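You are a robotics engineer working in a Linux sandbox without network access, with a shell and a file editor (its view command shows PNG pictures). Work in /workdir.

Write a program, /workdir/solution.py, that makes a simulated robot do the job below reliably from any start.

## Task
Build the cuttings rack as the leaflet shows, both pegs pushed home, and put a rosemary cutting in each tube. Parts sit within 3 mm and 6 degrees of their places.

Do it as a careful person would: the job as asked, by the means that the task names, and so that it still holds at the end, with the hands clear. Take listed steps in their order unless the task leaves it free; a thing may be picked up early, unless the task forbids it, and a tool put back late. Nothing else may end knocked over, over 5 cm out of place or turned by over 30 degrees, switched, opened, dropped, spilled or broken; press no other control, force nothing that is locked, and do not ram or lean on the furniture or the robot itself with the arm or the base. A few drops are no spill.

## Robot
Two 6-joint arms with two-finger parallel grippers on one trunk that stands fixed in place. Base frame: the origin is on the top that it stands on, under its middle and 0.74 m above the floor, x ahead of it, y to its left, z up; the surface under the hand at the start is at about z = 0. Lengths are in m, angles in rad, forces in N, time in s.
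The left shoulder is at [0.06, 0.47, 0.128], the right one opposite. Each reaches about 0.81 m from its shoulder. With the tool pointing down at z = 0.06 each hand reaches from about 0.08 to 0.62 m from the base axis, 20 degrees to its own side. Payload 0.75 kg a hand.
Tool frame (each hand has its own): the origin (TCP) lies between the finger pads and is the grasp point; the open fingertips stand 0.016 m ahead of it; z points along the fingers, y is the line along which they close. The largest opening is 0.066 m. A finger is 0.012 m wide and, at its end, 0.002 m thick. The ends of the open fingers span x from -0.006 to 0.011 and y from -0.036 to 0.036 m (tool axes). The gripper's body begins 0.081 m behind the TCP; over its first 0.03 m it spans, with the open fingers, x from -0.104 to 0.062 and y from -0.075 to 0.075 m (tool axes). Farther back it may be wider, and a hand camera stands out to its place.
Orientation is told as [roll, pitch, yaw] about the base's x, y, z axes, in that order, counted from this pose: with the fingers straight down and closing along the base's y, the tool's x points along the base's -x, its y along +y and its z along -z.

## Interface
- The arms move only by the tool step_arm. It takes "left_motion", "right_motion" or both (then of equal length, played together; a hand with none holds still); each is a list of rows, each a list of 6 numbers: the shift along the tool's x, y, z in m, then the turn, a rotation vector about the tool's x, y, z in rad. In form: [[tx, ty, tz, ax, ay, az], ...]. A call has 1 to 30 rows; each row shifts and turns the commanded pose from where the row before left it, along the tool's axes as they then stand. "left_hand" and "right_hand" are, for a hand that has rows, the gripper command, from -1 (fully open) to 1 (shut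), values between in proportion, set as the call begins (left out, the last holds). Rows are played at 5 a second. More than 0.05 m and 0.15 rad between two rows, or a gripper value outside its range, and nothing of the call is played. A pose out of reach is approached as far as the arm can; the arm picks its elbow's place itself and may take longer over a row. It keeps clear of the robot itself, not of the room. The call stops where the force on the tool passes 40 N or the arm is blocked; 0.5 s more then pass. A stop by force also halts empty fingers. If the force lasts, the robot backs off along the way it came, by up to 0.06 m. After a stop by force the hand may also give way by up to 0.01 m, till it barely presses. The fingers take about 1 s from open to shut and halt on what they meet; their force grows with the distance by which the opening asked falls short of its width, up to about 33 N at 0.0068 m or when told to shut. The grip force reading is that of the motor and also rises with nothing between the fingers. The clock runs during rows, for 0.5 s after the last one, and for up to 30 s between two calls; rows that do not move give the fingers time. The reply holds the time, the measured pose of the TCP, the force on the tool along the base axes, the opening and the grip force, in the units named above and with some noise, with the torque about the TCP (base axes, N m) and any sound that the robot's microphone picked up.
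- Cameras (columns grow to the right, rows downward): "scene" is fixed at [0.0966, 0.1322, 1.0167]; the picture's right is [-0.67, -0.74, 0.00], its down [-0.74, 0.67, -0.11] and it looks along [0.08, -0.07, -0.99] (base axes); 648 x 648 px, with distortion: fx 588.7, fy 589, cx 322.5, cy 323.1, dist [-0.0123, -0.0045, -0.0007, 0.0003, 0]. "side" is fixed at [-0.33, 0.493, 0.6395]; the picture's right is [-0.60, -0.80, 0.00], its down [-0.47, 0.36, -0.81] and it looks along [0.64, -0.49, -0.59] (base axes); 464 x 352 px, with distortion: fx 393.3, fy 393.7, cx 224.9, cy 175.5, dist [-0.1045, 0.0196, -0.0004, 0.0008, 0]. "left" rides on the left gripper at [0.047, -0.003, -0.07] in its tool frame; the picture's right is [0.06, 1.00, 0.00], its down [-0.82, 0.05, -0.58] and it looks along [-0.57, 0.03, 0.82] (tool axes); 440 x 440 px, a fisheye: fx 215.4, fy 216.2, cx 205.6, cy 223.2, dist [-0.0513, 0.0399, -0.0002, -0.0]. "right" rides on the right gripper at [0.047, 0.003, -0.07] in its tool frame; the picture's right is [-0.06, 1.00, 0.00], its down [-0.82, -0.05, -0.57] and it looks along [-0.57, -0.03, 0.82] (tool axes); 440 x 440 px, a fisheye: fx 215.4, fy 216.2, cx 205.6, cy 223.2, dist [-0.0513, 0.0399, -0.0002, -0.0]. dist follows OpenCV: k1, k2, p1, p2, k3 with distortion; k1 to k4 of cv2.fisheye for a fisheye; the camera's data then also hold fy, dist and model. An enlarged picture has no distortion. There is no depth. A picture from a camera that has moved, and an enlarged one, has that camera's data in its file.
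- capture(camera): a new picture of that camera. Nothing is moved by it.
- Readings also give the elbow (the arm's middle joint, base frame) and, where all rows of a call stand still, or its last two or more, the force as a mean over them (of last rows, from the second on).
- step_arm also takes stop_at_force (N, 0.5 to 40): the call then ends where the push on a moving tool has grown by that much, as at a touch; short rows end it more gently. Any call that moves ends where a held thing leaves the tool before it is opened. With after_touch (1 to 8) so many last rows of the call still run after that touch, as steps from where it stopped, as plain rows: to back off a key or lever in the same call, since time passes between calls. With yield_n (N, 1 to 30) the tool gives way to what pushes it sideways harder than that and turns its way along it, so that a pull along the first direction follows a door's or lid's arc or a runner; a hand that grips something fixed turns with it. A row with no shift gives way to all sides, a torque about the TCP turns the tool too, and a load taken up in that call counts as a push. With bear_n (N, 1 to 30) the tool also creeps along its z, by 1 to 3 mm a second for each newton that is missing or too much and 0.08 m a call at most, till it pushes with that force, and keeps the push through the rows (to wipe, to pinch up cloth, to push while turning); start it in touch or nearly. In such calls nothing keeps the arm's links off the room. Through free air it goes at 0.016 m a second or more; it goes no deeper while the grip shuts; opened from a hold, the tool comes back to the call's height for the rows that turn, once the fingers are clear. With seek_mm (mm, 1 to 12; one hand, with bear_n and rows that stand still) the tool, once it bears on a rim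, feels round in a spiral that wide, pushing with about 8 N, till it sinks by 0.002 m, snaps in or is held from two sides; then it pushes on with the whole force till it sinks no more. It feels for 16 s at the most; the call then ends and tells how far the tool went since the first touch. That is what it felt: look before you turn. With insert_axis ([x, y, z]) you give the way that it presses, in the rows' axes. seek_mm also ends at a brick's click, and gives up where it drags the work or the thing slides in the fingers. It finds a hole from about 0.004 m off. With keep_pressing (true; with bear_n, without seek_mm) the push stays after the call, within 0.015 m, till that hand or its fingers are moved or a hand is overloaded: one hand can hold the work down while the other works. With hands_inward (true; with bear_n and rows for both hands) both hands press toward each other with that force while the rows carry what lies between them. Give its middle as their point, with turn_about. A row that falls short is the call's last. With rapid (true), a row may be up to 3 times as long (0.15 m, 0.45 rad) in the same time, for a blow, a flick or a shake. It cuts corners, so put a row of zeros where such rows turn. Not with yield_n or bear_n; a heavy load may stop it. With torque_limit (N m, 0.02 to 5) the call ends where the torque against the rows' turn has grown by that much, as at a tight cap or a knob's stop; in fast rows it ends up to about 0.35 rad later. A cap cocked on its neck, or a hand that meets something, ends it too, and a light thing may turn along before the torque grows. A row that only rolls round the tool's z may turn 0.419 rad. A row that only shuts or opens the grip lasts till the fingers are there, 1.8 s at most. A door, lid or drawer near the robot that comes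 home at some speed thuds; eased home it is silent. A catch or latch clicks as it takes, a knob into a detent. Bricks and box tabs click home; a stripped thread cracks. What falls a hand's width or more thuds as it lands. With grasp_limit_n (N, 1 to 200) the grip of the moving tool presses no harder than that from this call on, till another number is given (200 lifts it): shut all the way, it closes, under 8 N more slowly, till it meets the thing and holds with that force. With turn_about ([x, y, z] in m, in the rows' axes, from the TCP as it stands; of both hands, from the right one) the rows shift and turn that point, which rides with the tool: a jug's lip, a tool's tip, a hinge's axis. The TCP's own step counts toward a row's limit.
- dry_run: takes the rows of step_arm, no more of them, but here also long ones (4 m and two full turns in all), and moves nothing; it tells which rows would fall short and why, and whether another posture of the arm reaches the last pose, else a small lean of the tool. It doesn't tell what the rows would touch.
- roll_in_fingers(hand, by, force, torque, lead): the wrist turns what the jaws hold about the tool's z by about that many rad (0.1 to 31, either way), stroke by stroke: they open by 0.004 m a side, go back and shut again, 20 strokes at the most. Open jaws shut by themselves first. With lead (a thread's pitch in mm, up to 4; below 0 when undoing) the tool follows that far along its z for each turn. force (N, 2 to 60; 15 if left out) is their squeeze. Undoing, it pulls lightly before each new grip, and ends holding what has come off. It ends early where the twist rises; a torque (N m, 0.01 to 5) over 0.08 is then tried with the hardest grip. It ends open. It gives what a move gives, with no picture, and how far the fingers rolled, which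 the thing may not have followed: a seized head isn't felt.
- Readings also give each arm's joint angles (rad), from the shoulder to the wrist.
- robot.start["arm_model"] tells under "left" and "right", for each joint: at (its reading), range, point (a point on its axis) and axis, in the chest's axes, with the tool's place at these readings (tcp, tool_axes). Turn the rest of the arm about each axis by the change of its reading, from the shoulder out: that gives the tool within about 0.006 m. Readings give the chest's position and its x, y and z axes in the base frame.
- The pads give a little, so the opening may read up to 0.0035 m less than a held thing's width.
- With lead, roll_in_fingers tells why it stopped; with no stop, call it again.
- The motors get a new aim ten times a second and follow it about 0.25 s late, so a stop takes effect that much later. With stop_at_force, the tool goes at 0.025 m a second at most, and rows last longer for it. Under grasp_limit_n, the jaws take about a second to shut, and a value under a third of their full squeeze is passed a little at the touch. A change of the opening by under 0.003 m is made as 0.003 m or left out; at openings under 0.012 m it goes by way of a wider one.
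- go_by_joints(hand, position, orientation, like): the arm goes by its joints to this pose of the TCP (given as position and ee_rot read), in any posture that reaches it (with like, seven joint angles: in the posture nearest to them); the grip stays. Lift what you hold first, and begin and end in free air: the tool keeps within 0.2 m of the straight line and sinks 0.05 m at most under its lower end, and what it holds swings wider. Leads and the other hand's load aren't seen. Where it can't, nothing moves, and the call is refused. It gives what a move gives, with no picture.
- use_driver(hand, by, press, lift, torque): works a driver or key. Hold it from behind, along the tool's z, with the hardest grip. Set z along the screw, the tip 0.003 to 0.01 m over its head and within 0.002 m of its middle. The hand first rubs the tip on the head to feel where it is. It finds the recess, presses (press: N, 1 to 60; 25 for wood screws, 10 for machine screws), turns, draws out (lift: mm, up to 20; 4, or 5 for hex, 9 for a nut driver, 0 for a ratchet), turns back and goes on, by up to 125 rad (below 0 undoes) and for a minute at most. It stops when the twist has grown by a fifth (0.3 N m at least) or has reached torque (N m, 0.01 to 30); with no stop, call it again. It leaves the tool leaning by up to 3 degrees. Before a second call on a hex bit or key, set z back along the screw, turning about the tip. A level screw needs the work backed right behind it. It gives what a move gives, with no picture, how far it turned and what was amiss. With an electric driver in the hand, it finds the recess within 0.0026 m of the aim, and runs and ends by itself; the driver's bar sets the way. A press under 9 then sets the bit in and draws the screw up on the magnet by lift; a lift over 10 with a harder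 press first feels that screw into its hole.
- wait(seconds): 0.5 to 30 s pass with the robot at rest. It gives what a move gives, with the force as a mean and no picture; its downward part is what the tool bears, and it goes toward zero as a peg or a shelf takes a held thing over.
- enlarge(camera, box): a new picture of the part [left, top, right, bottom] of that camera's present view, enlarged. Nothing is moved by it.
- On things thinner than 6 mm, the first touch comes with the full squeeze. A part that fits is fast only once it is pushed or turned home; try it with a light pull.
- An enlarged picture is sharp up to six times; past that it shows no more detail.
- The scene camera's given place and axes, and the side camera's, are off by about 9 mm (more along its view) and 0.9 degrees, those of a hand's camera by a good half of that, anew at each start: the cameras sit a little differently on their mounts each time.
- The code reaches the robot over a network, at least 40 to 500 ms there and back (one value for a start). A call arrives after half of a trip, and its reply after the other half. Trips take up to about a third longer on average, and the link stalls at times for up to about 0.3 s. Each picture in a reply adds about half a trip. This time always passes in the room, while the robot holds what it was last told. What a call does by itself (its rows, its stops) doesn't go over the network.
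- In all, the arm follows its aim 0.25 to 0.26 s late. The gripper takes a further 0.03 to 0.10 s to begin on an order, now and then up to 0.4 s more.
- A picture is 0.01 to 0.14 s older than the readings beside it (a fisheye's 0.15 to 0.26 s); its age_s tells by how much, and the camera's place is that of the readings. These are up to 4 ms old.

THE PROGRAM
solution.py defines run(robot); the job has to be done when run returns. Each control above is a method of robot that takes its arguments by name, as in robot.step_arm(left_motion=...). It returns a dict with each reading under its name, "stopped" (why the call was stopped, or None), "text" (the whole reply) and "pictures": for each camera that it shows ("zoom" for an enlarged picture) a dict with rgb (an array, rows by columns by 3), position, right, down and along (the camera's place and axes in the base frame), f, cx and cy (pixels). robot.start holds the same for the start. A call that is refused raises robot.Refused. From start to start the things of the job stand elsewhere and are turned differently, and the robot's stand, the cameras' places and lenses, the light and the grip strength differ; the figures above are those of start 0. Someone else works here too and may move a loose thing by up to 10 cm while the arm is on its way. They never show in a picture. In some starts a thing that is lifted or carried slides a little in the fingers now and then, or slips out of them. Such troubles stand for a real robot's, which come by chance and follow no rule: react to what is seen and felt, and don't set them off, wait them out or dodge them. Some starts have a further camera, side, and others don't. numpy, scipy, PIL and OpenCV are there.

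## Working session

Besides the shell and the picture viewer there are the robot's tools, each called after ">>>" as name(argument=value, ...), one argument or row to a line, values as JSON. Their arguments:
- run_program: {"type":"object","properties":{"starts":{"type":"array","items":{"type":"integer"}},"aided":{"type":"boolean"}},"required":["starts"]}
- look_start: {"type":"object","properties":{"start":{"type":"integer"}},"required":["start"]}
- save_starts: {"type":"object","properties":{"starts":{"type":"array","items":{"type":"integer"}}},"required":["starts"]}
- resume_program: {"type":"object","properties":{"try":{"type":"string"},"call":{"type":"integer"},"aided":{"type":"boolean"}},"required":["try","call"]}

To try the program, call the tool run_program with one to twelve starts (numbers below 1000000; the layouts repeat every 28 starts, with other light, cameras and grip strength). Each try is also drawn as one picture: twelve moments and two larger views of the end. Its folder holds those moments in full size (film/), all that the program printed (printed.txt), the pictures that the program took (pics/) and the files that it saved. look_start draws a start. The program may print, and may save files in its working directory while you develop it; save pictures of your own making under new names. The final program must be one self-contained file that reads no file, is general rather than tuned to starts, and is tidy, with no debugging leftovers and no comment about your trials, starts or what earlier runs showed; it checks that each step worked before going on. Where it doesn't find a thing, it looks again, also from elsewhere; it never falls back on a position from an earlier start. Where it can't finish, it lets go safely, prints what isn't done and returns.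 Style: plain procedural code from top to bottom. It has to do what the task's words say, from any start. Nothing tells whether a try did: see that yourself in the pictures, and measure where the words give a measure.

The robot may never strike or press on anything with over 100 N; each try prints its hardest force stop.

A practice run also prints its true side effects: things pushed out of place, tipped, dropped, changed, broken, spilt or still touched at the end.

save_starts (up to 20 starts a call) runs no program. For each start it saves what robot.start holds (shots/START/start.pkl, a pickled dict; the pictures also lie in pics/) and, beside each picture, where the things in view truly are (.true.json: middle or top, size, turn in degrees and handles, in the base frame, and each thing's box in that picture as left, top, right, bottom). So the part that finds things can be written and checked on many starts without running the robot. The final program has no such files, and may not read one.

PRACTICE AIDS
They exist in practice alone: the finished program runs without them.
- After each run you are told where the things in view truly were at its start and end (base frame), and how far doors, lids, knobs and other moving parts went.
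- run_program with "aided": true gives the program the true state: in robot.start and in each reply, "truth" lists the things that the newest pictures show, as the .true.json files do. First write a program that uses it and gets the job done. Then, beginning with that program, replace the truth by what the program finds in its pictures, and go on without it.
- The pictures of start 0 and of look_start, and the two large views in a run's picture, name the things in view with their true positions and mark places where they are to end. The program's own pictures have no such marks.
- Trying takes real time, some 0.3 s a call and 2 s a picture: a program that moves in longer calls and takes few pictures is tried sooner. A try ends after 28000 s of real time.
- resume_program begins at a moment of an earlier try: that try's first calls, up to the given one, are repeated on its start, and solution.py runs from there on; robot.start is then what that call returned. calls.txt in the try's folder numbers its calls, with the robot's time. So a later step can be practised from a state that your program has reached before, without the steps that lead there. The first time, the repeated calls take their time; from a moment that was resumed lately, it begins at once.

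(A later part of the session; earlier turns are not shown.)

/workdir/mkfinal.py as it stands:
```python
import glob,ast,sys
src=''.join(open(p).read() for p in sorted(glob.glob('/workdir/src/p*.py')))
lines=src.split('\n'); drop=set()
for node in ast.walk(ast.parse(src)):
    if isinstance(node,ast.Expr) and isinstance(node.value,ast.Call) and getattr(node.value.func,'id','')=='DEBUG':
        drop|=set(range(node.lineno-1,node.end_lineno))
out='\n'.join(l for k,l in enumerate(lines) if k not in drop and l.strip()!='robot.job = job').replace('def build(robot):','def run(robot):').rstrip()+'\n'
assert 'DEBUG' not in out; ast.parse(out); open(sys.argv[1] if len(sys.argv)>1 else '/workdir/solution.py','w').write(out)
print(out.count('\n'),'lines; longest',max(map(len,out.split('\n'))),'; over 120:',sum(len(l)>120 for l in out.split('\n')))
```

```bash
cd /workdir; cat src/p9_handling.py src/p5_looking.py
```

```text
# ---------------------------------------------------------------- measuring from the hand

FAINTEST_LETTERING = 0.1


def held_pose(arm):
    return tool_pose(arm) @ arm.in_tool


def in_hand(job):
    return [(arm.held.shape, held_pose(arm)) for arm in job.arms if arm.held]


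def look_down(job, point, distance, radius=None, side=None):
    """A picture of a point from above, taken by a free hand, from another place each time; with a radius, enlarged."""
    found = vantage(job, point, distance, side)
    if found is None:
        return None
    set_fingers(job, found[0], WIDEST)
    travel(job, *found)
    return hand_picture(job, found[0], point, radius)


def looks_down(job, count, point, distance, radius=None):
    return [pic for _ in range(count) if (pic := look_down(job, point, distance, radius))]


def mouth_found(job, tube):
    """Gives a lying tube back once enlarged pictures of both its ends have told which is the open one."""
    pics = [pic for end in apply(tube.pose, [0 * UP, 0.125 * UP]) for pic in looks_down(job, 3, end, 0.18, 0.04)]
    ways = tube.pose, tube.pose @ pose(rx(np.pi), 0.125 * UP)
    spread = doubt(0.0015, 0.0015, 0.005, 0.005)
    scores = [[appraise(job, [pic], "tube", T, spread, [tube])[0] for pic in pics] for T in ways]
    DEBUG('press', 'mouth', np.round(scores, 2).tolist(), tube.pose)
    tube.pose = ways[np.sum(scores, 1).argmax()]
    return tube


def look_over(job, part):
    """Looks at a loose part and at the room round it from two more sides."""
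    pics = looks_down(job, 2, middle_of(part.shape, part.pose), 0.25)
    map_clutter(job, pics)
    spread = doubt(0.004, 0.001, 0.02, 0.1)
    if pics and appraise(job, pics, part.kind, part.pose, spread, [part])[0] < TO_SEE[part.kind]:
        part.state = "lost"
        raise Setback(f"the {part.kind} is not where it seemed to be")


def look_at(job, arm, part, across):
    """Measures a loose part from the hand."""
    spread = doubt(across, 0.001, 0.006 if part.kind == "rail" else 0.025, min(0.15, across / size_of(part.shape)))
    score, T = appraise(job, [hand_picture(job, arm)], part.kind, part.pose, spread, [part])
    DEBUG('look', part.kind, score, (T - part.pose)[:3, 3] * 1000, np.degrees(rotvec(T[:3, :3] @ part.pose[:3, :3].T)))
    if score < 0.8 * TO_FIND[part.kind]:
        part.state = "lost"
        raise Setback(f"the {part.kind} is not where it was")
    moved, part.pose = norm((T - part.pose)[:3, 3]), T
    if moved > 0.01:
        raise Setback(f"the {part.kind} has moved")


def slipped_out(arm):
    return arm.opening < min(arm.hold.width - 0.006, 0.012)


def grip_fit(job, arm, pic, guess, shift, turn):
    """Fits the held part from a guess of its pose in the tool. Gives how well it fits, and that pose.

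    A peg in its hole can only slide along it.
    """
    tool = tool_pose(arm, pic.q)
    T, frame = tool @ guess, tool @ pose(p=arm.hold.pad)
    spread = np.array([shift, 0.0007, shift, 0.015, turn * (0.4 if arm.held.kind == "rail" else 1), 0.015])
    if arm.held.kind == "peg" and standing_out(job, "peg", tool @ arm.in_tool) < 0.036:
        T = frame = tool @ arm.in_tool
        spread = doubt(0.0002, 0.0015, 0.002, 0.002)
    fit = fit_things([pic], [(arm.held.shape, T)], solids(job), spread, frame)
    return fit.support * min(1, fit.count / 60), inv(tool) @ fit.change @ T


def measure_grip(job, arm, pic, in_free_air=False):
    """Measures how the held part sits in the fingers. Tells whether the picture shows it.

    In free air, where all of the part shows, it is also sought swung about the pads, and a tube slid up.
    """
    if slipped_out(arm):
        raise Setback(f"the {arm.held.kind} has slipped out of the fingers")
    fits = [(handicap, *grip_fit(job, arm, pic, arm.in_tool, shift, turn))
            for handicap, shift, turn in ((0.0, 0.0015, 0.04), (0.03, 0.007, 0.2))]
    pad, best, starts = pose(p=arm.hold.pad), max(fit[1] for fit in fits), []
    if in_free_air and best < 0.62:
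        starts += [pad @ pose(ry(swing)) @ inv(pad) @ arm.in_tool for swing in np.arange(-1.5, 1.6, 0.25)]
    if in_free_air and best < 0.4 and arm.held.kind == "tube":
        starts += [arm.in_tool @ pose(p=UP * slid) for slid in np.arange(0.012, 0.05, 0.008)]
    fits += [(0.13, *grip_fit(job, arm, pic, guess, 0.004, 0.12)) for guess in starts]
    score, in_tool = max(((score - handicap, T) for handicap, score, T in fits), key=lambda fit: fit[0])
    DEBUG('grip', arm.held.kind, [round(float(f[1]), 2) for f in fits], (in_tool @ inv(arm.in_tool) @ pose(p=arm.hold.pad))[:3, 3] * 1000 - arm.hold.pad * 1000, np.degrees(rotvec((in_tool @ inv(arm.in_tool))[:3, :3])))
    if score > TO_SEE[arm.held.kind]:
        arm.in_tool = in_tool
    return score > TO_SEE[arm.held.kind]


def check_grip(job, arm, pic):
    if not measure_grip(job, arm, pic, True):
        raise Setback(f"the {arm.held.kind} is not in the fingers as it was")


def move_rack(job, T):
    """Notes a new pose of the base, and of the parts that are set in it."""
    job.base.pose = T
    for spot in job.places:
        if spot.part:
            spot.part.pose = T @ spot.pose


def measure_rack(job, pic):
    """Measures where the rack stands now. Tells whether the picture shows it about where it was."""
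    move_rack(job, pose(rz(heading(job.base.pose)), job.base.pose[:3, 3] * [1, 1, 0]))
    firm = [job.base] + [spot.part for spot in job.places[:3] if spot.part]
    fit = fit_things([pic], [(part.shape, part.pose) for part in firm], solids(job, firm) + in_hand(job),
                     doubt(0.003, 0.0015, 0.002, 0.02))
    DEBUG('rack', fit.support, fit.count, fit.x * [3, 3, 1.5, 0.11, 0.11, 1.1])
    if fit.support > 0.42:
        move_rack(job, fit.change @ job.base.pose)
    return fit.support > 0.42


def lettering(job, side):
    """How strongly a long side of the base is patterned along its length, or None if no near picture shows it."""
    strip = [(x, 0.045 * side, z) for z in np.linspace(0.008, 0.016, 9) for x in np.linspace(-0.07, 0.07, 281)]
    for _ in range(3):
        middle, facing = apply(job.base.pose, np.mean(strip, 0)), heading(job.base.pose) + side * np.pi / 2
        pic = look_down(job, middle, 0.2, 0.1, facing)
        if pic and measure_rack(job, pic):
            points = apply(job.base.pose, strip)
            seen = in_sight(pic, points, solids(job, [job.base]))
            light = np.log(sample(pic.rgb.mean(2, dtype=np.float32), project(pic, points).reshape(9, -1, 2)) + 10)
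            DEBUG('press', 'strip', side, seen.mean())
            if seen.mean() > 0.5:
                return np.abs(cv2.blur(light, (3, 3)) - cv2.blur(light, (21, 3))).ravel()[seen].mean()
    return None


def face_the_lettering(job):
    """Turns the base's frame so that its lettered side, from which the leaflet shows the pegs going in, is at -y."""
    near, far = (lettering(job, side) or FAINTEST_LETTERING for side in (-1, 1))
    DEBUG('letters', near * 100, far * 100, np.degrees(heading(job.base.pose)))
    if near == far:
        raise Setback("the base's lettering is not to be seen")
    if far > near:
        job.base.pose = job.base.pose @ pose(rz(np.pi))


def measure_seat(job, pic, spot):
    """How well a picture shows a part in or over its place, and that part's pose counted from the place."""
    goal, spread, fits = job.base.pose @ spot.pose, doubt(0.002, 0.002, 0.015, 0.015), []
    heights = {"tube": (0, 0.007, 0.014, 0.088), "rail": (0, 0.008, 0.017, 0.035)}.get(spot.kind, (0, 0.006, 0.012))
    for height in heights:
        score, T = appraise(job, [pic], spot.kind, goal @ pose(p=UP * height), spread, [spot.part])
        if spot.kind == "tube" and not any(other.begun for other in job.places if other.kind == "cutting"):
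            score *= glassy(pic, T, solids(job, [spot.part]))
        fits.append((score - 0.04 * (height > 0), inv(goal) @ T))
    DEBUG('seat', spot.kind, [round(float(f[0]), 2) for f in fits], max(fits, key=lambda fit: fit[0])[1], np.degrees(rotvec(max(fits, key=lambda fit: fit[0])[1][:3, :3])))
    return max(fits, key=lambda fit: fit[0])


def check_seats(job, spots, pic=None):
    """Checks that parts sit in their places, but for those that later parts hold. One that shows wrong from several
    sides, and right from none, is given up."""
    doubtful = [(spot, []) for k, spot in enumerate(job.places) if spot.part and any(spot is other for other in spots)
                and not any(later.part and joined(spot, later) for later in job.places[k + 1:])]
    for _ in range(5 + len(doubtful) // 2):
        spot, misses = min(doubtful, key=lambda case: len(case[1]), default=(None, None))
        if spot is None or len(misses) >= 3:
            break
        pic = pic or look_down(job, middle_of(spot.part.shape, spot.part.pose), 0.22)
        for spot, misses in doubtful if pic and measure_rack(job, pic) else ():
            score, off = measure_seat(job, pic, spot)
            if score > TO_SIT[spot.kind] and sits(spot, off):
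                doubtful = [case for case in doubtful if case[0] is not spot]
            elif len(visible_edges(pic, pic.camera, spot.part.shape, spot.part.pose, solids(job, [spot.part]))[0]) > 50:
                misses.append((score, off))
        pic = None
    wrong = [(spot, *max(misses, key=lambda miss: miss[0])) for spot, misses in doubtful if len(misses) >= 2]
    for spot, score, off in wrong:
        spot.part.state = "loose" if score > 1.25 * TO_SEE[spot.kind] else "lost"
        spot.part.pose, spot.part = job.base.pose @ spot.pose @ off, None
    if wrong:
        raise Setback(f"a {wrong[0][0].kind} does not sit in its place")
    if any(not misses for _, misses in doubtful):
        raise Setback("the rack is not to be seen where it was")


# ---------------------------------------------------------------- handling

SQUEEZE = {"upright": 30, "rail": 30, "peg": 30, "tube": 14, "cutting": 10}
TIPS = {"upright": [(0, 0, 0)], "rail": [(x * MM, 0, 0) for x in SLOTS], "peg": [(0, 0, -0.052)], "tube": [(0, 0, 0)],
        "cutting": [(0, 0, -0.01)]}
# The way in, in mm above the seat. Each run of stages begins over an edge on which the part may catch.
RUNS = {"upright": [(19, 13, 9, 3)], "rail": [(40, 34, 30), (30, 24, 20), (20, 13), (13, 7, 3)],
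        "peg": [(47, 42, 37, 33), (33, 29, 25, 20), (20, 15, 10, 6, 3)],
        "tube": [(95, 89, 82), (82, 70, 55, 35, 25, 19), (19, 13, 7), (7, 3)], "cutting": [(13, 7, 3)]}
# Below this height a part that lags is not drawn back: a peg may hold fast, and a tube is past the edge of its socket.
AS_GOOD_AS_IN = {"peg": 0.018, "tube": 0.0095}


def pick_up(job, choice):
    """Looks at the chosen part from near by, grips it, lifts it and checks that it came along."""
    arm, hold, part = choice.arm, choice.hold, choice.pick.parts[0]
    part.pose = choice.pick.pose
    job.tried.append((middle_of(part.shape, part.pose), arm.name, hold))
    set_fingers(job, arm, WIDEST)
    travel(job, arm, joints_for(arm, backed(part.pose @ inv(hold.in_tool), LOOK_BACK)))
    look_at(job, arm, part, 0.004)
    set_fingers(job, arm, choice.pick.opening)
    slide(job, arm, backed(part.pose @ inv(hold.in_tool), 0.03))
    look_at(job, arm, part, 0.0015)
    for back in (0.018, 0.008, 0.0):
        slide(job, arm, backed(part.pose @ inv(hold.in_tool), back))
    miss = apply(inv(tool_pose(arm)) @ part.pose @ inv(hold.in_tool), hold.pad) - hold.pad
    DEBUG('arrive', miss * 1000)
    if norm(miss) > 0.005:
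        raise Setback(f"the fingers did not get round the {part.kind}")
    set_fingers(job, arm, 0.0, grasp_limit_n=SQUEEZE[part.kind])
    DEBUG('closed', arm.opening * 1000)
    if not hold.width - 0.006 < arm.opening < hold.width + 0.004:
        part.state = "lost" if arm.opening < 0.002 else "loose"
        set_fingers(job, arm, choice.pick.opening)
        raise Setback(f"the fingers did not close on the {part.kind}")
    arm.held, arm.hold, arm.in_tool, arm.goes = part, hold, shifted(hold.in_tool, miss * [1, 0, 1]), 0
    part.state = "held"
    slide(job, arm, shifted(tool_pose(arm), way_out(job, part.kind, part.pose)))
    check_grip(job, arm, hand_picture(job, arm))


def let_go(job, arm, opening):
    """Opens the fingers without a jerk and draws the hand back."""
    arm.held.pose = held_pose(arm)
    drive(job, arm, [arm.q])
    set_fingers(job, arm, opening)
    arm.held.state, arm.held = "loose", None
    slide(job, arm, backed(tool_pose(arm), LOOK_BACK))
    set_fingers(job, arm, WIDEST)


def lay_down(job, arm, goals):
    """Puts the held part down at the best of the goals and looks where it has come to rest."""
    part, put = arm.held, cheapest(job, arm, puts(goals, TURNS[arm.held.kind], arm.in_tool), arm.hold, 60.0)
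    if put.pose is None:
        raise Setback(f"the {part.kind} cannot be put down from this grip")
    travel(job, arm, joints_for(arm, shifted(put.pose, way_out(job, part.kind, put.pose)) @ inv(arm.in_tool)))
    measure_grip(job, arm, hand_picture(job, arm))
    for height in (0.015, 0.006, 0.0):
        slide(job, arm, shifted(put.pose, height * UP) @ inv(arm.in_tool))
    let_go(job, arm, put.opening)
    part.pose = put.pose
    look_at(job, arm, part, 0.004)


def put_aside(job, arm):
    """Frees a hand: its part goes on the table, else back to where it was taken from, else down as it is held."""
    part, turn = arm.held, held_pose(arm)[:3, :3]
    as_held = lying(part.kind, turn, 0.0)
    as_held = shifted(as_held, -UP * apply(as_held, part.shape.corners)[:, 2].min())
    goals = resting_goals(job, part.kind, rests_of(part.kind))
    goals += [(part.pose, way_out(job, part.kind, part.pose), 10.0)]
    goals += [(T, way_in, 30.0) for T, way_in, _ in resting_goals(job, part.kind, [as_held])]
    lay_down(job, arm, goals)


def take_aim(job, arm, spot, local):
    """Measures the held part, the rack and the parts that are to take it. Gives the pose where it is to end."""
    pic = hand_picture(job, arm)
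    check_grip(job, arm, pic)
    if spot.kind == "tube" and apply(inv(arm.in_tool), arm.hold.pad)[2] < 0.096:
        raise Setback("the tube has slid too far up in the fingers")
    if not measure_rack(job, pic):
        raise Setback("the rack is not where it was")
    goal = job.base.pose @ local
    takers = [other.part for other in job.places if other.kind == spot.into and joined(spot, other)]
    if not takers:
        return goal
    fit = fit_things([pic], [(part.shape, part.pose) for part in takers], solids(job, takers) + in_hand(job),
                     doubt(0.001, 0.0005, 0.003, 0.004), pose(p=apply(goal, TIPS[spot.kind]).mean(0)))
    DEBUG('taker', fit.support, fit.count, fit.x * [1, 1, 0.5, 0.17, 0.17, 0.23])
    return fit.change @ goal if fit.support > TO_SEE[spot.into] else goal


def given_way(job, kind, goal, height):
    """Where a place is while its part goes in: the uprights lean away from a peg, as far as their play lets them."""
    pivot, lean = job.base.pose @ pose(p=(0, 0.023, 0.024)), 0.06 * np.clip((0.038 - height) / 0.011, 0, 1)
    return pivot @ pose(rx(-lean)) @ inv(pivot) @ goal if kind == "peg" else goal


def progress(job, arm, goal, height):
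    """How far the held part lags behind a height over its place, and by how much its tips miss sideways."""
    tips = np.array(TIPS[arm.held.kind])
    off = apply(inv(given_way(job, arm.held.kind, goal, height)) @ held_pose(arm), tips) - tips
    return off[:, 2].max() - height, norm(off[:, :2]).max()


def bring(job, arm, goal, height, touching=False):
    """Takes the held part to a height over its place. Gives its progress."""
    target = given_way(job, arm.held.kind, goal, height) @ pose(p=UP * height)
    slide(job, arm, target @ inv(arm.in_tool), 0.3 if touching else 0.4, touching)
    DEBUG('bring', height * 1000, 'T' if touching else 'F', (inv(target) @ held_pose(arm))[:3, 3] * 1000, np.array(progress(job, arm, goal, height)) * 1000, job.robot.last[arm.name + '_force'] @ goal[:3, :3])
    return progress(job, arm, goal, height)


def line_up(job, arm, goal, height):
    """Comes to a height over the place from a little higher, anew until the held part is well in line."""
    for again in range(4):
        for above in (0.009, 0.004, 0.0)[not again:]:
            lag, miss = bring(job, arm, goal, height + above)
            if lag > 0.006:
                arm.bias = np.zeros(6)
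                raise Setback(f"the {arm.held.kind} has met something short of its place")
        if miss < 0.001 + 0.0002 * again:
            return


def nudge(kind, catches):
    """Where a part is tried after catching: ever farther round its place. A tube is leaned, as the rail holds it."""
    way, top = np.sqrt(catches) * rz(2.4 * catches)[:, 0], pose(p=0.13 * UP)
    if kind == "tube":
        return top @ pose(rot(np.cross(way * [0.01, 0.006, 0], UP))) @ inv(top)
    return pose(p=0.00045 * way)


def feed(job, arm, spot, local):
    """Feeds the held part in by short stages, which bounds the push. Where it catches, it is tried a little aside.

    A tube that catches is drawn right out, as it may have turned in the fingers and the rail hides its end.
    """
    goal, runs, step, catches, anew = take_aim(job, arm, spot, local), RUNS[spot.kind], 0, 0, True
    while step < len(runs):
        top, *stages = np.array(runs[step]) * MM
        if anew:
            lag, _ = bring(job, arm, goal @ nudge(spot.kind, catches), top + 0.009, catches > 0)
            if catches == 10 or (lag > 0.008 and spot.kind == "cutting" and not catches):
                raise Setback(f"the {spot.kind} does not go in")
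            if top > spot.mouth or spot.kind == "peg":
                goal = take_aim(job, arm, spot, local)
            line_up(job, arm, goal @ nudge(spot.kind, catches), top)
        for stage in stages:
            if bring(job, arm, goal @ nudge(spot.kind, catches), stage, True)[0] > 0.0035:
                break
        measure_grip(job, arm, hand_picture(job, arm))
        lag, _ = progress(job, arm, goal, stages[-1])
        anew = lag > 0.0028 and stages[-1] + lag > AS_GOOD_AS_IN.get(spot.kind, 0.0)
        if anew:
            DEBUG('caught', spot.kind, progress(job, arm, goal, 0)[0] * 1000)
            step, catches = 0 if spot.kind == "tube" else step, catches + 1
        else:
            step, catches = step + 1, catches if spot.kind == "tube" else 0
    return goal


def set_in(job, arm, spot):
    """Takes the held part to its place, feeds it in, presses it home, lets it go and checks its seat."""
    part, put = arm.held, cheapest(job, arm, puts([goal_of(job, spot)], TURNS[spot.kind], arm.in_tool), arm.hold, 60.0)
    arm.goes, spot.begun = arm.goes + 1, True
    if put.pose is None:
        raise Setback(f"the {spot.kind} cannot be set in from this grip")
    local = inv(job.base.pose) @ put.pose
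    travel(job, arm, joints_for(arm, put.pose @ pose(p=UP * (spot.depth + HOVER)) @ inv(arm.in_tool)))
    goal = feed(job, arm, spot, local)
    for depth in (0.002, 0.005):
        bring(job, arm, goal, -depth, True)
        measure_grip(job, arm, hand_picture(job, arm))
        if progress(job, arm, goal, 0.0)[0] < 0.0007:
            break
    if spot.kind == "peg":
        slide(job, arm, goal @ inv(arm.in_tool), 0.1, True)
    let_go(job, arm, put.opening)
    part.state, part.pose, spot.part = "set", goal, part
    check_seats(job, [spot], hand_picture(job, arm))


def press_home(job, spot):
    """Looks how far a peg stands out, and pushes it home with the shut fingers. Tells whether that was needed."""
    near = goal_of(job, spot)[0] @ pose(p=0.008 * UP)
    way_in = near[:3, 2] * 0.012
    options = [(cheapest(job, arm, puts([(near, way_in, hold.cost)], 16, hold.in_tool), hold, 40.0), arm, hold)
               for hold in PRESSES for arm in job.arms]
    put, arm, hold = min(options, key=lambda option: option[0].cost)
    DEBUG('press', arm.name, put.cost, [k for k, h in enumerate(PRESSES) if h is hold])
    if put.pose is None:
        raise Setback("no hand gets at a peg's head")
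    local = inv(job.base.pose) @ put.pose @ pose(p=-0.008 * UP)

    def tool_at(height):
        return job.base.pose @ local @ pose(p=UP * height) @ inv(hold.in_tool)

    set_fingers(job, arm, WIDEST)
    travel(job, arm, joints_for(arm, backed(tool_at(0.008), LOOK_BACK)))
    for pushes in range(5):
        pic = hand_picture(job, arm)
        score, off = measure_seat(job, pic, spot) if measure_rack(job, pic) else (0.0, None)
        if score < TO_SEE["peg"]:
            raise Setback("a peg is not to be seen in its place")
        if off[2, 3] < 0.001 + 0.00025 * pushes:
            return pushes > 0
        set_fingers(job, arm, 0.0, grasp_limit_n=10)
        for height in (0.012, 0.006, 0.003):
            slide(job, arm, tool_at(off[2, 3] + height))
        for height in (off[2, 3] / 2, -0.0015 * (pushes + 1), 0.004):
            slide(job, arm, tool_at(height), 0.1, True)
            DEBUG('push', height * 1000, (inv(tool_at(0) @ hold.in_tool) @ tool_pose(arm) @ hold.in_tool)[:3, 3] * 1000)
        slide(job, arm, backed(tool_at(0.008), LOOK_BACK))
        set_fingers(job, arm, WIDEST)
    raise Setback("a peg does not go home")


def secure_pegs(job):
    """Pushes both pegs home, and looks again, as a push on one may shake the other."""
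    for _ in range(3):
        if not any([press_home(job, spot) for spot in job.places if spot.kind == "peg"]):
            return


# ---------------------------------------------------------------- taking pictures

def hand_picture(job, arm, around=None, radius=None):
    """A picture from the hand, whole or enlarged around a point, with the camera's calibrated pose."""
    if radius is None:
        pic = make_picture(job.robot.capture(camera=arm.name)["pictures"][arm.name])
    else:
        lens = Record(**{**vars(job.lenses[arm.name]), "camera": tool_pose(arm) @ arm.mount})
        half = float(np.clip(radius * lens.focus[0] / norm(around - lens.camera[:3, 3]), 40, 140))
        middle = np.clip(project(lens, around), half, np.array(lens.rgb.shape[1::-1]) - half)
        box = [int(v) for v in (*(middle - half), *(middle + half))]
        pic = make_picture(job.robot.enlarge(camera=arm.name, box=box)["pictures"]["zoom"])
    pic.q, pic.opening = arm.q, arm.opening
    return seat(arm, pic)


def seat(arm, pic):
    """Gives a hand's picture the camera pose that the calibration tells, and the fingers in front of it."""
    pic.camera = tool_pose(arm, pic.q) @ arm.mount
    pic.blinds = [(FINGER_SHAPE, T) for T in finger_poses(inv(arm.mount), pic.opening - 0.001)]
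    return pic


def scene_picture(job):
    """The scene camera's view with both arms aside, joined from four enlarged pictures."""
    for arm in job.arms:
        park(job, arm)
    lens = job.lenses["scene"]
    height, width = lens.rgb.shape[:2]
    whole = Record(rgb=np.zeros((2 * height, 2 * width, 3), np.float32), focus=2 * lens.focus, centre=2 * lens.centre,
                   model=None, dist=None, camera=lens.camera, blinds=[], cache={})
    weights = np.zeros_like(whole.rgb[..., :1]) + 1e-6
    for left, top in ((0, 0), (0.47, 0), (0, 0.47), (0.47, 0.47)):
        box = [int(v) for v in (left * width, top * height, (left + 0.53) * width, (top + 0.53) * height)]
        tile = make_picture(job.robot.enlarge(camera="scene", box=box)["pictures"]["zoom"])
        scale = whole.focus / tile.focus
        warp = np.column_stack([np.diag(scale), whole.centre - scale * tile.centre])
        fade = np.outer(*(np.minimum(np.arange(n), np.arange(n)[::-1]) for n in tile.rgb.shape[:2])).astype(np.float32)
        fade = cv2.warpAffine(fade, warp, (2 * width, 2 * height))[..., None]
        whole.rgb += fade * cv2.warpAffine(tile.rgb, warp, (2 * width, 2 * height), flags=cv2.INTER_CUBIC,
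                                           borderMode=cv2.BORDER_REPLICATE)
        weights += fade
    whole.rgb = (whole.rgb / weights).round().astype(np.uint8)
    return whole
```

```bash
cd /workdir; cat dev/x11.py; cat o7.py; python mkfinal.py /tmp/f.py; python lint.py /tmp/f.py
```

```text
def carry_out(job):
    def attempt(f):
        try: f()
        except Setback as e: DEBUG('setback',e); print('Setback',e); return False
        return True
    if not attempt(lambda: get_ready(job)): return False
    def rail():
        holes={'rail':SHIFTING_GRIPS['rail'][-5:]}; k=int(abs(job.base.pose[0,3])*1e5)%5
        parts=loose(job,'rail'); goals=[(T,w,0.0) for T,w,_ in resting_goals(job,'rail',rests_of('rail'))] or [(shifted(parts[0].pose,MM*UP),0.04*UP,0.0)]
        c=plan(job,parts,goals,{'rail':[holes['rail'][k]]},30.0)
        if not c.arm: c=plan(job,parts,goals,holes,30.0)
        DEBUG('plan','holes',k,len(goals),c.cost,c.arm and c.arm.name,c.arm and c.hold.cost)
        if c.arm: move_over(job,c)
    if not attempt(rail): attempt(lambda: recover(job))
    def tube():
        spot=job.places[6]; c=plan(job,loose(job,'tube'),[goal_of(job,spot)],SETTING_GRIPS,30.0); pick_up(job,c); arm=c.arm
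        put=cheapest(job,arm,puts([goal_of(job,spot)],TURNS['tube'],arm.in_tool),arm.hold,60.0)
        for k,by in enumerate(((0,0,0),(0.03,0.02,0),(-0.04,0.0,0.01),(0.07,0.03,0.0))):
            if k: travel(job,arm,joints_for(arm,shifted(put.pose@pose(p=UP*0.11)@inv(arm.in_tool),np.array(by))))
            DEBUG('press','plain',arm.name); hand_picture(job,arm)
            DEBUG('press','zoom',arm.name); hand_picture(job,arm,apply(held_pose(arm),0.095*UP),0.05)
    attempt(tube)
    return True
def withdraw(job,arm): pass
from lib import *
for d in sys.argv[1:]:
    S,L=load(d); print(d); ref=None
    for i,(name,k,r) in enumerate(L):
        if name=='mark' and k[0]=='press' and k[1] in('zoom',):
            a=Record(**r['arms'][k[2]=='right']); a.held=make_part('tube',np.eye(4)); data=list(L[i+1][2]['pictures'].values())[0]
            pic=make_picture(data); pic.q,pic.opening=a.q,a.opening; seat(a,pic)
            job=Record(parts=[Record(kind=kk,shape=SHAPES[kk],state=s,pose=T) for kk,s,T in r['parts']],places=rack_places(),arms=[a])
            def desc(T):
                sw=np.degrees(rotvec((T@inv(a.hold.in_tool))[:3,:3])[1]); p=apply(inv(T),a.hold.pad)*1000
                return '%5.1f/%5.1f'%(p[2],sw)
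            if ref is None: ref=grip_fit(job,a,pic,a.in_tool,0.0015,0.04)[1]
            pad=pose(p=a.hold.pad); row=[]
            for name,G in (('same',ref),('swung4',pad@pose(ry(0.07))@inv(pad)@ref),('swung-8',pad@pose(ry(-0.14))@inv(pad)@ref),('slid4',ref@pose(p=UP*0.004))):
                fits=[grip_fit(job,a,pic,G,s,t) for s,t in ((0.0005,0.006),(0.0015,0.04),(0.007,0.2))]
                row.append(name+' '+' '.join('%.2f %s'%(f[0],desc(f[1])) for f in fits))
            print('   '+' | '.join(row))
2015 lines; longest 121 ; over 120: 1
unused top ['run']
attrs never read {None}
```

```bash
cd /workdir; cat src/p8_planning.py src/pz_main.py
```

```text
# ---------------------------------------------------------------- planning

def grip(width, closing, height, reach, lean, cost, aside=0.0, widest=66):
    """A way to hold a part. The fingers close at that height on its axis, or aside of it, and reach so far past it.

    They close along one of the part's axes; along x or y and with no lean they point along its -z.
    All in mm and degrees.
    """
    square = {"x": rz(np.pi / 2), "y": np.eye(3), "z": rx(np.pi / 2), "-z": rx(-np.pi / 2)}[closing] @ DOWN
    turn = square @ ry(np.radians(lean))
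    pad = np.array([3.5 + aside, 0, 16 - reach]) * MM
    in_tool = inv(pose(turn, UP * height * MM - turn @ pad))
    return Record(width=width * MM, widest=widest * MM, pad=pad, in_tool=in_tool, cost=cost)


# Grips from which the hand's camera sees the place, grips that only shift a part, and the shut fingers on a peg's head.
# A rail with no room at its sides is shifted with the fingers in its two middle holes.
LEANS, ACROSS, ENDS = range(-45, 91, 15), (-120, -105, -90, -75, -60, 60, 75, 90, 105, 120), ("z", "-z")
SETTING_GRIPS = {
    "upright": [grip(16, "x", 96, 13, lean, (lean / 50) ** 2) for lean in LEANS]
    + [grip(46, "y", 60, 3, lean, 3) for lean in LEANS if abs(lean) > 30],
    "rail": [grip(50, "y", 8 + abs(lean) / 12, 4.5, lean, (lean / 35) ** 2) for lean in LEANS if lean < 60],
    "peg": [grip(20, "y", 15, 5.5, lean, ((abs(lean) - 90) / 40) ** 2 + 0.2 * (lean > 0))
            for lean in (*ACROSS, -45, 45)],
    "tube": [grip(25, "y", 110, 10 - abs(lean) / 20, lean, (lean / 70) ** 2) for lean in LEANS],
    "cutting": [grip(29, "y", 9.3, 5, lean, ((abs(lean) - 60) / 45) ** 2) for lean in (-45, -30, 60, 75, 90)],
}
SHIFTING_GRIPS = {
    "upright": [grip(46, "y", 50, 5 - abs(abs(lean) - 90) / 10, lean, 0) for lean in ACROSS] + SETTING_GRIPS["upright"],
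    "rail": SETTING_GRIPS["rail"]
    + [grip(27, "x", 12 + abs(lean) / 40, 4 - abs(lean) / 40, lean, 3 + abs(lean) / 20, -0.7 - lean / 17)
       for lean in (-25, -15, 0, 15, 25)],
    "peg": SETTING_GRIPS["peg"] + [grip(28, axis, 14, -5.5, lean, 2.5) for axis in ENDS for lean in range(-30, 31, 15)]
    + [grip(28, axis, 14, 5, lean, 0.5, 12.5 + abs(lean) / 20) for axis in ENDS for lean in (-15, 0, 15)],
    "tube": [grip(25, "y", height, 6, lean, 0) for lean in ACROSS for height in (30, 62, 95)] + SETTING_GRIPS["tube"],
    "cutting": [grip(29, "y", 8, 4.5, lean, ((abs(lean) - 90) / 60) ** 2) for lean in (*ACROSS, -135, -45, 45, 135)]
    + [grip(24, axis, 2, reach, 0, cost, aside, 32) for axis in ENDS
       for reach, aside, cost in ((6.5, 10.2, 0.7), (5, -11, 1.5), (-3.5, 0, 3))]
    + [grip(14, axis, 7, -10.4, 0, 6, 0, 24) for axis in ENDS],
}
PRESSES = [grip(0, "y", 28 + 6 * abs(np.sin(np.radians(lean))), 0, lean, ((lean + 45) / 45) ** 2)
           for lean in (-45, -60, -30, -75, -90, 45, 60, 75)]
TURNS = {"upright": 2, "rail": 2, "peg": 4, "tube": 24, "cutting": 24}
LOOK_BACK, HOVER = 0.06, 0.02


def make_place(kind, at, depth, mouth, into, turn=np.eye(3)):
    """A place in the base's frame. The part goes in by depth; its close fit begins at mouth, both in mm."""
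    return Record(kind=kind, pose=pose(turn, np.array(at) * MM), depth=depth * MM, mouth=mouth * MM, into=into,
                  part=None, begun=False)


def rack_places():
    """The places in the leaflet's order."""
    return ([make_place("upright", (x, 0, 8), 16, 16, "base") for x in SLOTS]
            + [make_place("rail", (0, 0, 84), 37, 37, "upright")]
            + [make_place("peg", (x, -25, 8 + PEG_HOLE), 42, 42, "upright", rx(np.pi / 2)) for x in SLOTS]
            + [make_place("tube", (x, 0, 8), 92, 92, "rail") for x in SOCKETS]
            + [make_place("cutting", (x, 0, 133), 44, 10, "tube") for x in SOCKETS])


def joined(spot, other):
    """Whether the parts in two places hold each other."""
    return "rail" in (spot.kind, other.kind) or spot.pose[0, 3] == other.pose[0, 3]


def backed(T, by):
    return shifted(T, -T[:3, 2] * by)


def goal_of(job, spot):
    """A place as a goal: the part's pose, the shift from which it goes in, and an extra cost."""
    T = job.base.pose @ spot.pose
    return T, T[:3, 2] * (spot.depth + HOVER), 0.0


def offset_in(job, spot, T):
    """A part's pose counted from a place."""
    return inv(job.base.pose @ spot.pose) @ T


def sticks_in(job, spot, kind, T):
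    """Whether a part at T sticks in a place, home or not."""
    off = offset_in(job, spot, T)
    return spot.kind == kind and norm(off[:2, 3]) < 0.01 and off[2, 3] < spot.depth + 0.005 and off[2, 2] > 0.9


def sits(spot, off):
    """Whether a part that is so far off a place sits in it. A peg may still stand out, to be pushed home."""
    high = 0.015 if spot.kind == "peg" else 0.0025
    return norm(off[:2, 3]) < 0.003 and angle(off[:3, 2], UP) < 0.09 and abs(off[2, 3]) < high


def standing_out(job, kind, T):
    """How far from home a part at T is in the place that it sticks in; infinite if it sticks in none."""
    return min([offset_in(job, spot, T)[2, 3] for spot in job.places if sticks_in(job, spot, kind, T)], default=np.inf)


def way_out(job, kind, T):
    """The shift that frees a part at T: back out of its place if it sticks in one, else straight up."""
    for spot in job.places:
        if sticks_in(job, spot, kind, T):
            goal, way_in, _ = goal_of(job, spot)
            return way_in - goal[:3, 2] * offset_in(job, spot, T)[2, 3]
    return UP * (0.076 if T[2, 2] > 0.9 and kind != "rail" else 0.04)


def stations(arm, poses):
    """Joint angles for tool poses along one move and how awkward they are, or None if the arm cannot do it well."""
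    postures = []
    for T in poses:
        q = joints_for(arm, T)
        if q is None or q[2] < 0.5 or q[4] < 0.25 or (q - JOINT_LOW).min() < 0.06 or (JOINT_HIGH - q).min() < 0.04:
            return None
        postures.append(q)
    stops = sum(np.abs(postures - stop).max(1).min() < 0.25 for stop in arm.stops)
    return (max(map(strain, postures)) + 3 * stops, postures) if np.ptp(postures, axis=0).max() < 1 else None


def crowding(job, arm, postures, opening, but):
    """The cost of how near the arm comes to other things, infinite at a touch. The hand opens wide at the end."""
    balls = np.vstack([arm_balls(arm, q, WIDEST if q is postures[-1] else opening) for q in postures])
    (table, known, clutter), body = gaps(job, balls, but), balls[:, 3] > 0.01
    near = np.minimum(table[body].min(), known[body].min() + job.slack), known[~body].min() + job.slack
    if near[0] < 0.004 or near[1] < 0.001 or table.min() < 0.0012:
        return np.inf
    return np.maximum(0, 1 - np.array([*near, clutter.min()]) / [0.018, 0.007, 0.012]) ** 2 @ [4, 4, 3]


def cheapest(job, arm, options, hold, limit):
    """The best of some moves (tool poses, the part's pose, extra cost, parts to leave out), with its finger opening."""
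    reachable = [(found[0] + extra, found[1], T, but) for poses, T, extra, but in options
                 if extra < limit and (found := stations(arm, poses))]
    best = Record(cost=limit, pose=None)
    for cost, postures, T, but in sorted(reachable, key=lambda option: option[0]):
        for room, tight in ((0.016, 0), (0.01, 0.3), (0.006, 1), (0.003, 4)):
            if cost + tight < best.cost:
                opening = min(hold.width + room, hold.widest)
                total = cost + tight + crowding(job, arm, postures, opening, but)
                if total < best.cost:
                    best = Record(cost=total, pose=T, opening=opening, parts=but)
    return best


def turned(T, count):
    """A pose turned about its own z in so many even steps."""
    return [T @ pose(rz(2 * np.pi * k / count)) for k in range(count)]


def picks(job, parts, arm, hold):
    """The moves that take one of the parts with a grip. At a cost, the fingers may brush loose cuttings aside."""
    for part in parts:
        out = way_out(job, part.kind, part.pose)
        tried = sum(0.3 + 1.2 * (name == arm.name and other is hold) for at, name, other in job.tried
                    if norm(at - middle_of(part.shape, part.pose)) < 0.015)
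        for T in turned(part.pose, TURNS[part.kind]):
            tool = T @ inv(hold.in_tool)
            if tool[2, 2] < -0.1 and abs(tool[2, 1]) < 0.8:
                poses = [tool, backed(tool, 0.025), shifted(tool, out), backed(tool, LOOK_BACK)]
                yield poses, T, 3 * tool[2, 1] ** 2 + tried, [part]
                yield poses, T, 3 * tool[2, 1] ** 2 + tried + 10, [part, *loose(job, "cutting")]


def puts(goals, turns, in_tool, but=()):
    """The moves that take a held part to one of the goals."""
    for goal, way_in, extra in goals:
        for T in turned(goal, turns):
            tool = T @ inv(in_tool)
            if tool[2, 2] < 0.2:
                yield [tool, shifted(tool, way_in / 2), shifted(tool, way_in), backed(tool, LOOK_BACK)], T, extra, but


def plan(job, parts, goals, grips, limit):
    """The best arm and grip to take one of the parts to one of the goals."""
    best, kind = Record(cost=limit, arm=None), parts[0].kind
    for hold in sorted(grips[kind], key=lambda hold: hold.cost):
        for arm in job.arms:
            pick = cheapest(job, arm, picks(job, parts, arm, hold), hold, best.cost - hold.cost)
            if pick.pose is not None:
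                spent = hold.cost + pick.cost
                put = cheapest(job, arm, puts(goals, TURNS[kind], hold.in_tool, pick.parts[:1]), hold, best.cost - spent)
                if put.pose is not None:
                    best = Record(cost=spent + put.cost, arm=arm, hold=hold, pick=pick, put=put)
    return best


def resting_goals(job, kind, rests):
    """Goals for putting a part down in one of the rests, turned any way, on the two emptiest spots that take it."""
    spots, chosen, goals = np.array(grid((0.2, -0.2), (0.48, 0.3), 0.02, 0.02)), [], []
    room = np.minimum(*gaps(job, np.insert(spots, 3, 0.1, 1))[1:]) - 0.1 * norm(spots[:, :2] - (0.33, 0.0))
    for _, spot in sorted(zip(room, spots), key=lambda option: -option[0]):
        if len(chosen) < 2 and all(norm(spot - other) > 0.059 for other in chosen):
            poses = [pose(rz(k * np.pi / 4), spot * [1, 1, 0] + MM * UP) @ rest for rest in rests for k in range(8)]
            fitting = [(T, 0.04 * UP, 0.0) for T in poses
                       if np.min(gaps(job, np.insert(apply(T, SHAPES[kind].points[::3]), 3, 0, 1))[1:]) > 0.008]
            chosen, goals = chosen + [spot] * bool(fitting), goals + fitting
    return goals


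def plan_shift(job, parts, spot, limit):
    """The best way to lay one of the parts down elsewhere, so that it can be set in from there."""
    goals, then = [], Record(**{**vars(job), "parts": [part for part in job.parts if part is not parts[0]]})
    onward_limit = min(limit, 5 + 2500 * job.slack)
    for T, way_in, _ in resting_goals(then if spot.kind == "rail" else job, spot.kind, rests_of(spot.kind)):
        onward = plan(then, [make_part(spot.kind, T)], [goal_of(job, spot)], SETTING_GRIPS, onward_limit)
        if onward.arm:
            goals.append((T, way_in, onward.cost))
    return plan(job, parts, goals, SHIFTING_GRIPS, limit)


def easiest_pick(job, part):
    """The cost of the easiest way to get a part off the table."""
    cost = 20.0
    for hold in SHIFTING_GRIPS[part.kind]:
        for arm in job.arms:
            cost = cheapest(job, arm, picks(job, [part], arm, hold), hold, cost).cost
    return cost


def vantage(job, point, distance, side=None):
    """A free arm and an easy, clear posture in which it looks down on a point, or None.

    It looks aslant from about the side that is given as a heading, else steeply from one drawn by lot.
    """
    side, slant, leeway = (job.rng.uniform(-np.pi, np.pi), 0.45, np.pi) if side is None else (side, 0.75, 0.9)
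    best = np.inf, None
    for arm in [arm for arm in job.arms if not arm.held] * 300:
        lean, aside, roll = job.rng.uniform([slant - 0.35, -leeway, -np.pi], [slant + 0.25, leeway, np.pi])
        camera = rz(side + aside) @ ry(lean) @ DOWN @ rz(roll)
        turn = camera @ ry(0.35)
        q = joints_for(arm, pose(turn, point - camera[:, 2] * distance - turn @ arm.mount[:3, 3]))
        if q is not None and (cost := strain(q) + abs(lean - slant) + 0.3 * abs(aside)) < best[0]:
            if np.min(gaps(job, arm_balls(arm, q, WIDEST))) > 0.02:
                best = cost, (arm, q)
    return best[1]


# ---------------------------------------------------------------- the job

def look_around(job, kind):
    """Searches the table from the hands for the missing parts of a kind, beginning round the rack."""
    spots = grid((0.1, -0.45), (0.55, 0.55), 0.25)
    for spot in sorted(spots, key=lambda spot: norm(spot - job.last_seen)):
        if missing(job, kind) and (pic := look_down(job, spot, 0.32)):
            find(job, pic, kind)


def track_down(job, pic, kind):
    """Looks from the hands at what is new in a scene picture, for a missing part that has fallen any way."""
    new, shape, fits = what_is_new(pic, job.first_scene), SHAPES[kind], []
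    spots = [spot for spot in grid(*TABLE, 0.14) if in_picture(pic, project(pic, spot))]
    sweeps = [sweep(new, kind, spots, 0.07, solids(job), rest) for rest in rests_of(kind)]
    matches = [T for alike in islice(zip(*sweeps), 3) for T in alike]
    while matches and all(score < TO_FIND[kind] + 0.1 for score, _ in fits):
        spot = middle_of(shape, matches[0])
        near = [T for T in matches if norm(middle_of(shape, T) - spot) < 0.06]
        matches = [T for T in matches if norm(middle_of(shape, T) - spot) >= 0.06]
        if pics := looks_down(job, 3, spot, 0.26):
            fits.append(locate(job, pics, kind, near, pic.camera[:3, 3]))
            DEBUG('locate', kind, *fits[-1])
    score, T = max(fits, key=lambda fit: fit[0], default=(0.0, None))
    if score > TO_FIND[kind]:
        job.parts.append(make_part(kind, T))


def get_ready(job):
    """Finds the parts, calibrates both arms and maps what else stands on the table."""
    job.parts, job.first_scene = [], (pic := scene_picture(job))
    for kind in ("leaflet", *PLATES):
        find(job, pic, kind)
    look_around(job, "base")
    if not loose(job, "base"):
        raise Setback("the base is not to be seen")
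    job.parts = [part for part in job.parts if part.kind in PLATES]
    level_scene_camera(job, pic)
    find_mast(job, pic)
    job.base = loose(job, "base")[0]
    job.base.state = "set"
    for kind in WANTED:
        find(job, pic, kind)
    pics = [pic] + [seen for arm in job.arms for seen in calibrate(job, arm)]
    map_clutter(job, pics)
    face_the_lettering(job)
    job.ready = True


def find_rack(job, pic):
    """Finds the rack again, by its rail once that is on: where it was, near by or anywhere on the table."""
    was, firm, fits = job.base.pose, [job.base] + [spot.part for spot in job.places[:3] if spot.part], []
    kind, rest = ("rail", job.places[2].pose) if job.places[2].part else ("base", np.eye(4))
    for area in ((was[:2, 3] - 0.15, was[:2, 3] + 0.15), TABLE):
        spots = [spot for spot in grid(*area, 0.15) if in_picture(pic, project(pic, spot))]
        matches = islice(sweep(pic, kind, spots, 0.08, [], rest), 2 * len(spots))
        for T in [was] + [match @ inv(rest) for match in matches]:
            move_rack(job, T if T[:3, 0] @ was[:3, 0] > 0 else T @ pose(rz(np.pi)))
            fit = fit_things([pic], [(part.shape, part.pose) for part in firm], solids(job, firm),
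                             doubt(0.003, 0.001, 0.003, 0.04))
            fits.append((fit.support + 0.05 * (T is was), fit.change @ job.base.pose))
        score, T = max(fits, key=lambda fit: fit[0])
        if score > TO_FIND["base"]:
            break
    DEBUG('findrack', [round(float(f[0]), 2) for f in fits], (T - was)[:3, 3] * 1000)
    move_rack(job, T if score > TO_SEE["base"] else was)


def survey(job):
    """Looks over the table again: checks where the parts are and finds those that are missing."""
    pic = scene_picture(job)
    find_rack(job, pic)
    for part in [part for part in job.parts if part.state == "loose"]:
        score, _ = appraise(job, [pic], part.kind, part.pose, doubt(0.002, 0.001, 0.003, 0.02), [part])
        DEBUG('survey', part.kind, score)
        if score < TO_SEE[part.kind]:
            part.state = "lost"
    for kind in WANTED:
        find(job, pic, kind, 1)
        lost = any(part.kind == kind and part.state == "lost" for part in job.parts)
        if kind in SQUEEZE and lost and missing(job, kind):
            track_down(job, pic, kind)
        find(job, pic, kind)


def get_clear(job, arm):
    """Takes a hand away from what it is close to. Its part comes along, unless that is about home or stuck."""
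    if arm.held and slipped_out(arm):
        job.last_seen, arm.held.state, arm.held = held_pose(arm)[:3, 3], "lost", None
    if arm.held and standing_out(job, arm.held.kind, held_pose(arm)) < (0.025 if arm.held.kind == "peg" else 0.004):
        let_go(job, arm, arm.opening + 0.008)
    load = arm.held and (arm.held.shape, arm.in_tool)
    if np.min(gaps(job, arm_balls(arm, arm.q, arm.opening, load))) < 0.015:
        away = way_out(job, arm.held.kind, held_pose(arm)) if arm.held else -0.04 * tool_pose(arm)[:3, 2]
        try:
            slide(job, arm, shifted(tool_pose(arm), away), 0.3)
        except Setback:
            if arm.held:
                let_go(job, arm, arm.opening + 0.008)


def recover(job):
    """Gets the hands clear after a setback and takes stock."""
    note(job, job.robot.wait(seconds=2.0))
    for arm in job.arms:
        get_clear(job, arm)
    survey(job)
    check_seats(job, job.places)


def next_place(job):
    """The leaflet's next step, or None. Like parts go in from right to left, the cuttings from left to right."""
    empty = [spot for spot in job.places if spot.part is None]
    if not empty:
        return None
    alike = sorted((spot for spot in empty if spot.kind == empty[0].kind), key=lambda spot: goal_of(job, spot)[0][1, 3])
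    return alike[-1] if empty[0].kind == "cutting" else alike[0]


def move_over(job, shift):
    pick_up(job, shift)
    lay_down(job, shift.arm, [(shift.put.pose, 0.04 * UP, 0.0)])


def free_cuttings(job):
    """Lays those cuttings elsewhere that the finished rack would shut in."""
    rack = [make_part(spot.kind, job.base.pose @ spot.pose) for spot in job.places if spot.kind != "cutting"]
    for part in loose(job, "cutting"):
        later = easiest_pick(Record(**{**vars(job), "parts": job.parts + rack}), part)
        if later > 5 and later > easiest_pick(job, part) + 3:
            shift = plan_shift(job, [part], job.places[-1], later)
            if shift.arm:
                move_over(job, shift)


def advance(job, spot):
    """Fills a place, or lays a part for it where it is easier to take."""
    for arm in job.arms:
        if arm.held:
            return set_in(job, arm, spot) if arm.held.kind == spot.kind and arm.goes < 2 else put_aside(job, arm)
    if not loose(job, spot.kind):
        look_around(job, spot.kind)
    parts = loose(job, spot.kind)
    parts = [part for part in parts if sticks_in(job, spot, part.kind, part.pose)] or parts
    if not parts:
        raise Setback(f"no {spot.kind} is to be seen")
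    if sits(spot, offset_in(job, spot, parts[0].pose)):
        parts[0].state, spot.part = "set", parts[0]
        return check_seats(job, [spot])
    if spot.kind == "tube":
        parts = [part for part in parts if part.pose[2, 2] > 0.9] or [mouth_found(job, parts[0])]
    for limit, slack in ((10.0, 0.0), (30.0, 0.0), (30.0, 0.002), (30.0, 0.004)):
        job.slack = slack
        direct = plan(job, parts, [goal_of(job, spot)], SETTING_GRIPS, limit)
        shift = plan_shift(job, parts, spot, direct.cost - 2) if direct.cost > 3.5 else Record(arm=None)
        DEBUG('plan', spot.kind, job.slack * 1000, direct.arm and direct.arm.name, direct.cost, direct.arm and np.degrees(angle(direct.hold.in_tool[:3, 2], -UP)), shift.arm and (shift.arm.name, shift.cost, shift.hold.width * 1000, shift.hold.pad * 1000))
        if shift.arm:
            return move_over(job, shift)
        if direct.arm:
            return pick_up(job, direct)
        for part in parts:
            look_over(job, part)
    raise Setback(f"no {spot.kind} can be gripped where it is")


def work(job):
    """Goes through the leaflet's steps that are left, and checks the whole at the end."""
    if not any(spot.part for spot in job.places) and not in_hand(job):
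        free_cuttings(job)
    while spot := next_place(job):
        advance(job, spot)
        if spot.kind == "peg" and all(other.part for other in job.places if other.kind == "peg"):
            secure_pegs(job)
    check_seats(job, job.places)
    secure_pegs(job)


def carry_out(job):
    """Works through the job, taking stock after each setback. Tells whether it is done."""
    for attempt in range(20):
        try:
            if not job.ready:
                get_ready(job)
            elif attempt:
                recover(job)
            work(job)
            return True
        except (Setback, job.robot.Refused) as setback:
            DEBUG('setback', setback)
            print(f"Setback: {setback}")
    return False


def withdraw(job, arm):
    """Puts down what the hand may still hold and takes the arm aside."""
    try:
        get_clear(job, arm)
        if arm.held:
            put_aside(job, arm)
        park(job, arm)
    except (Setback, job.robot.Refused) as setback:
        print(f"Setback: {setback}")


def build(robot):
    start = robot.start
    job = Record(robot=robot, arms=[make_arm(start, "left", -1), make_arm(start, "right", 1)],
                 lenses={name: make_picture(data) for name, data in start["pictures"].items()},
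                 parts=[], base=None, mast=np.eye(4), places=rack_places(), first_scene=None, height_doubt=0.01,
                 clutter=np.zeros(GRID_SIZE) + GRID_LOW[2] + GRID_STEP * np.arange(GRID_SIZE[2]) - 0.15,
                 votes=np.zeros(np.prod(GRID_SIZE)), last_seen=np.array([0.3, 0.0, 0.0]),
                 tried=[], slack=0.0, ready=False, rng=np.random.default_rng(0))
    robot.job = job
    done = carry_out(job)
    for arm in job.arms:
        withdraw(job, arm)
    left = ", ".join(spot.kind for spot in job.places if spot.part is None) or "the last check of the seats and pegs"
    print("The rack is built and planted." if done else f"Not done: {left}.")
```

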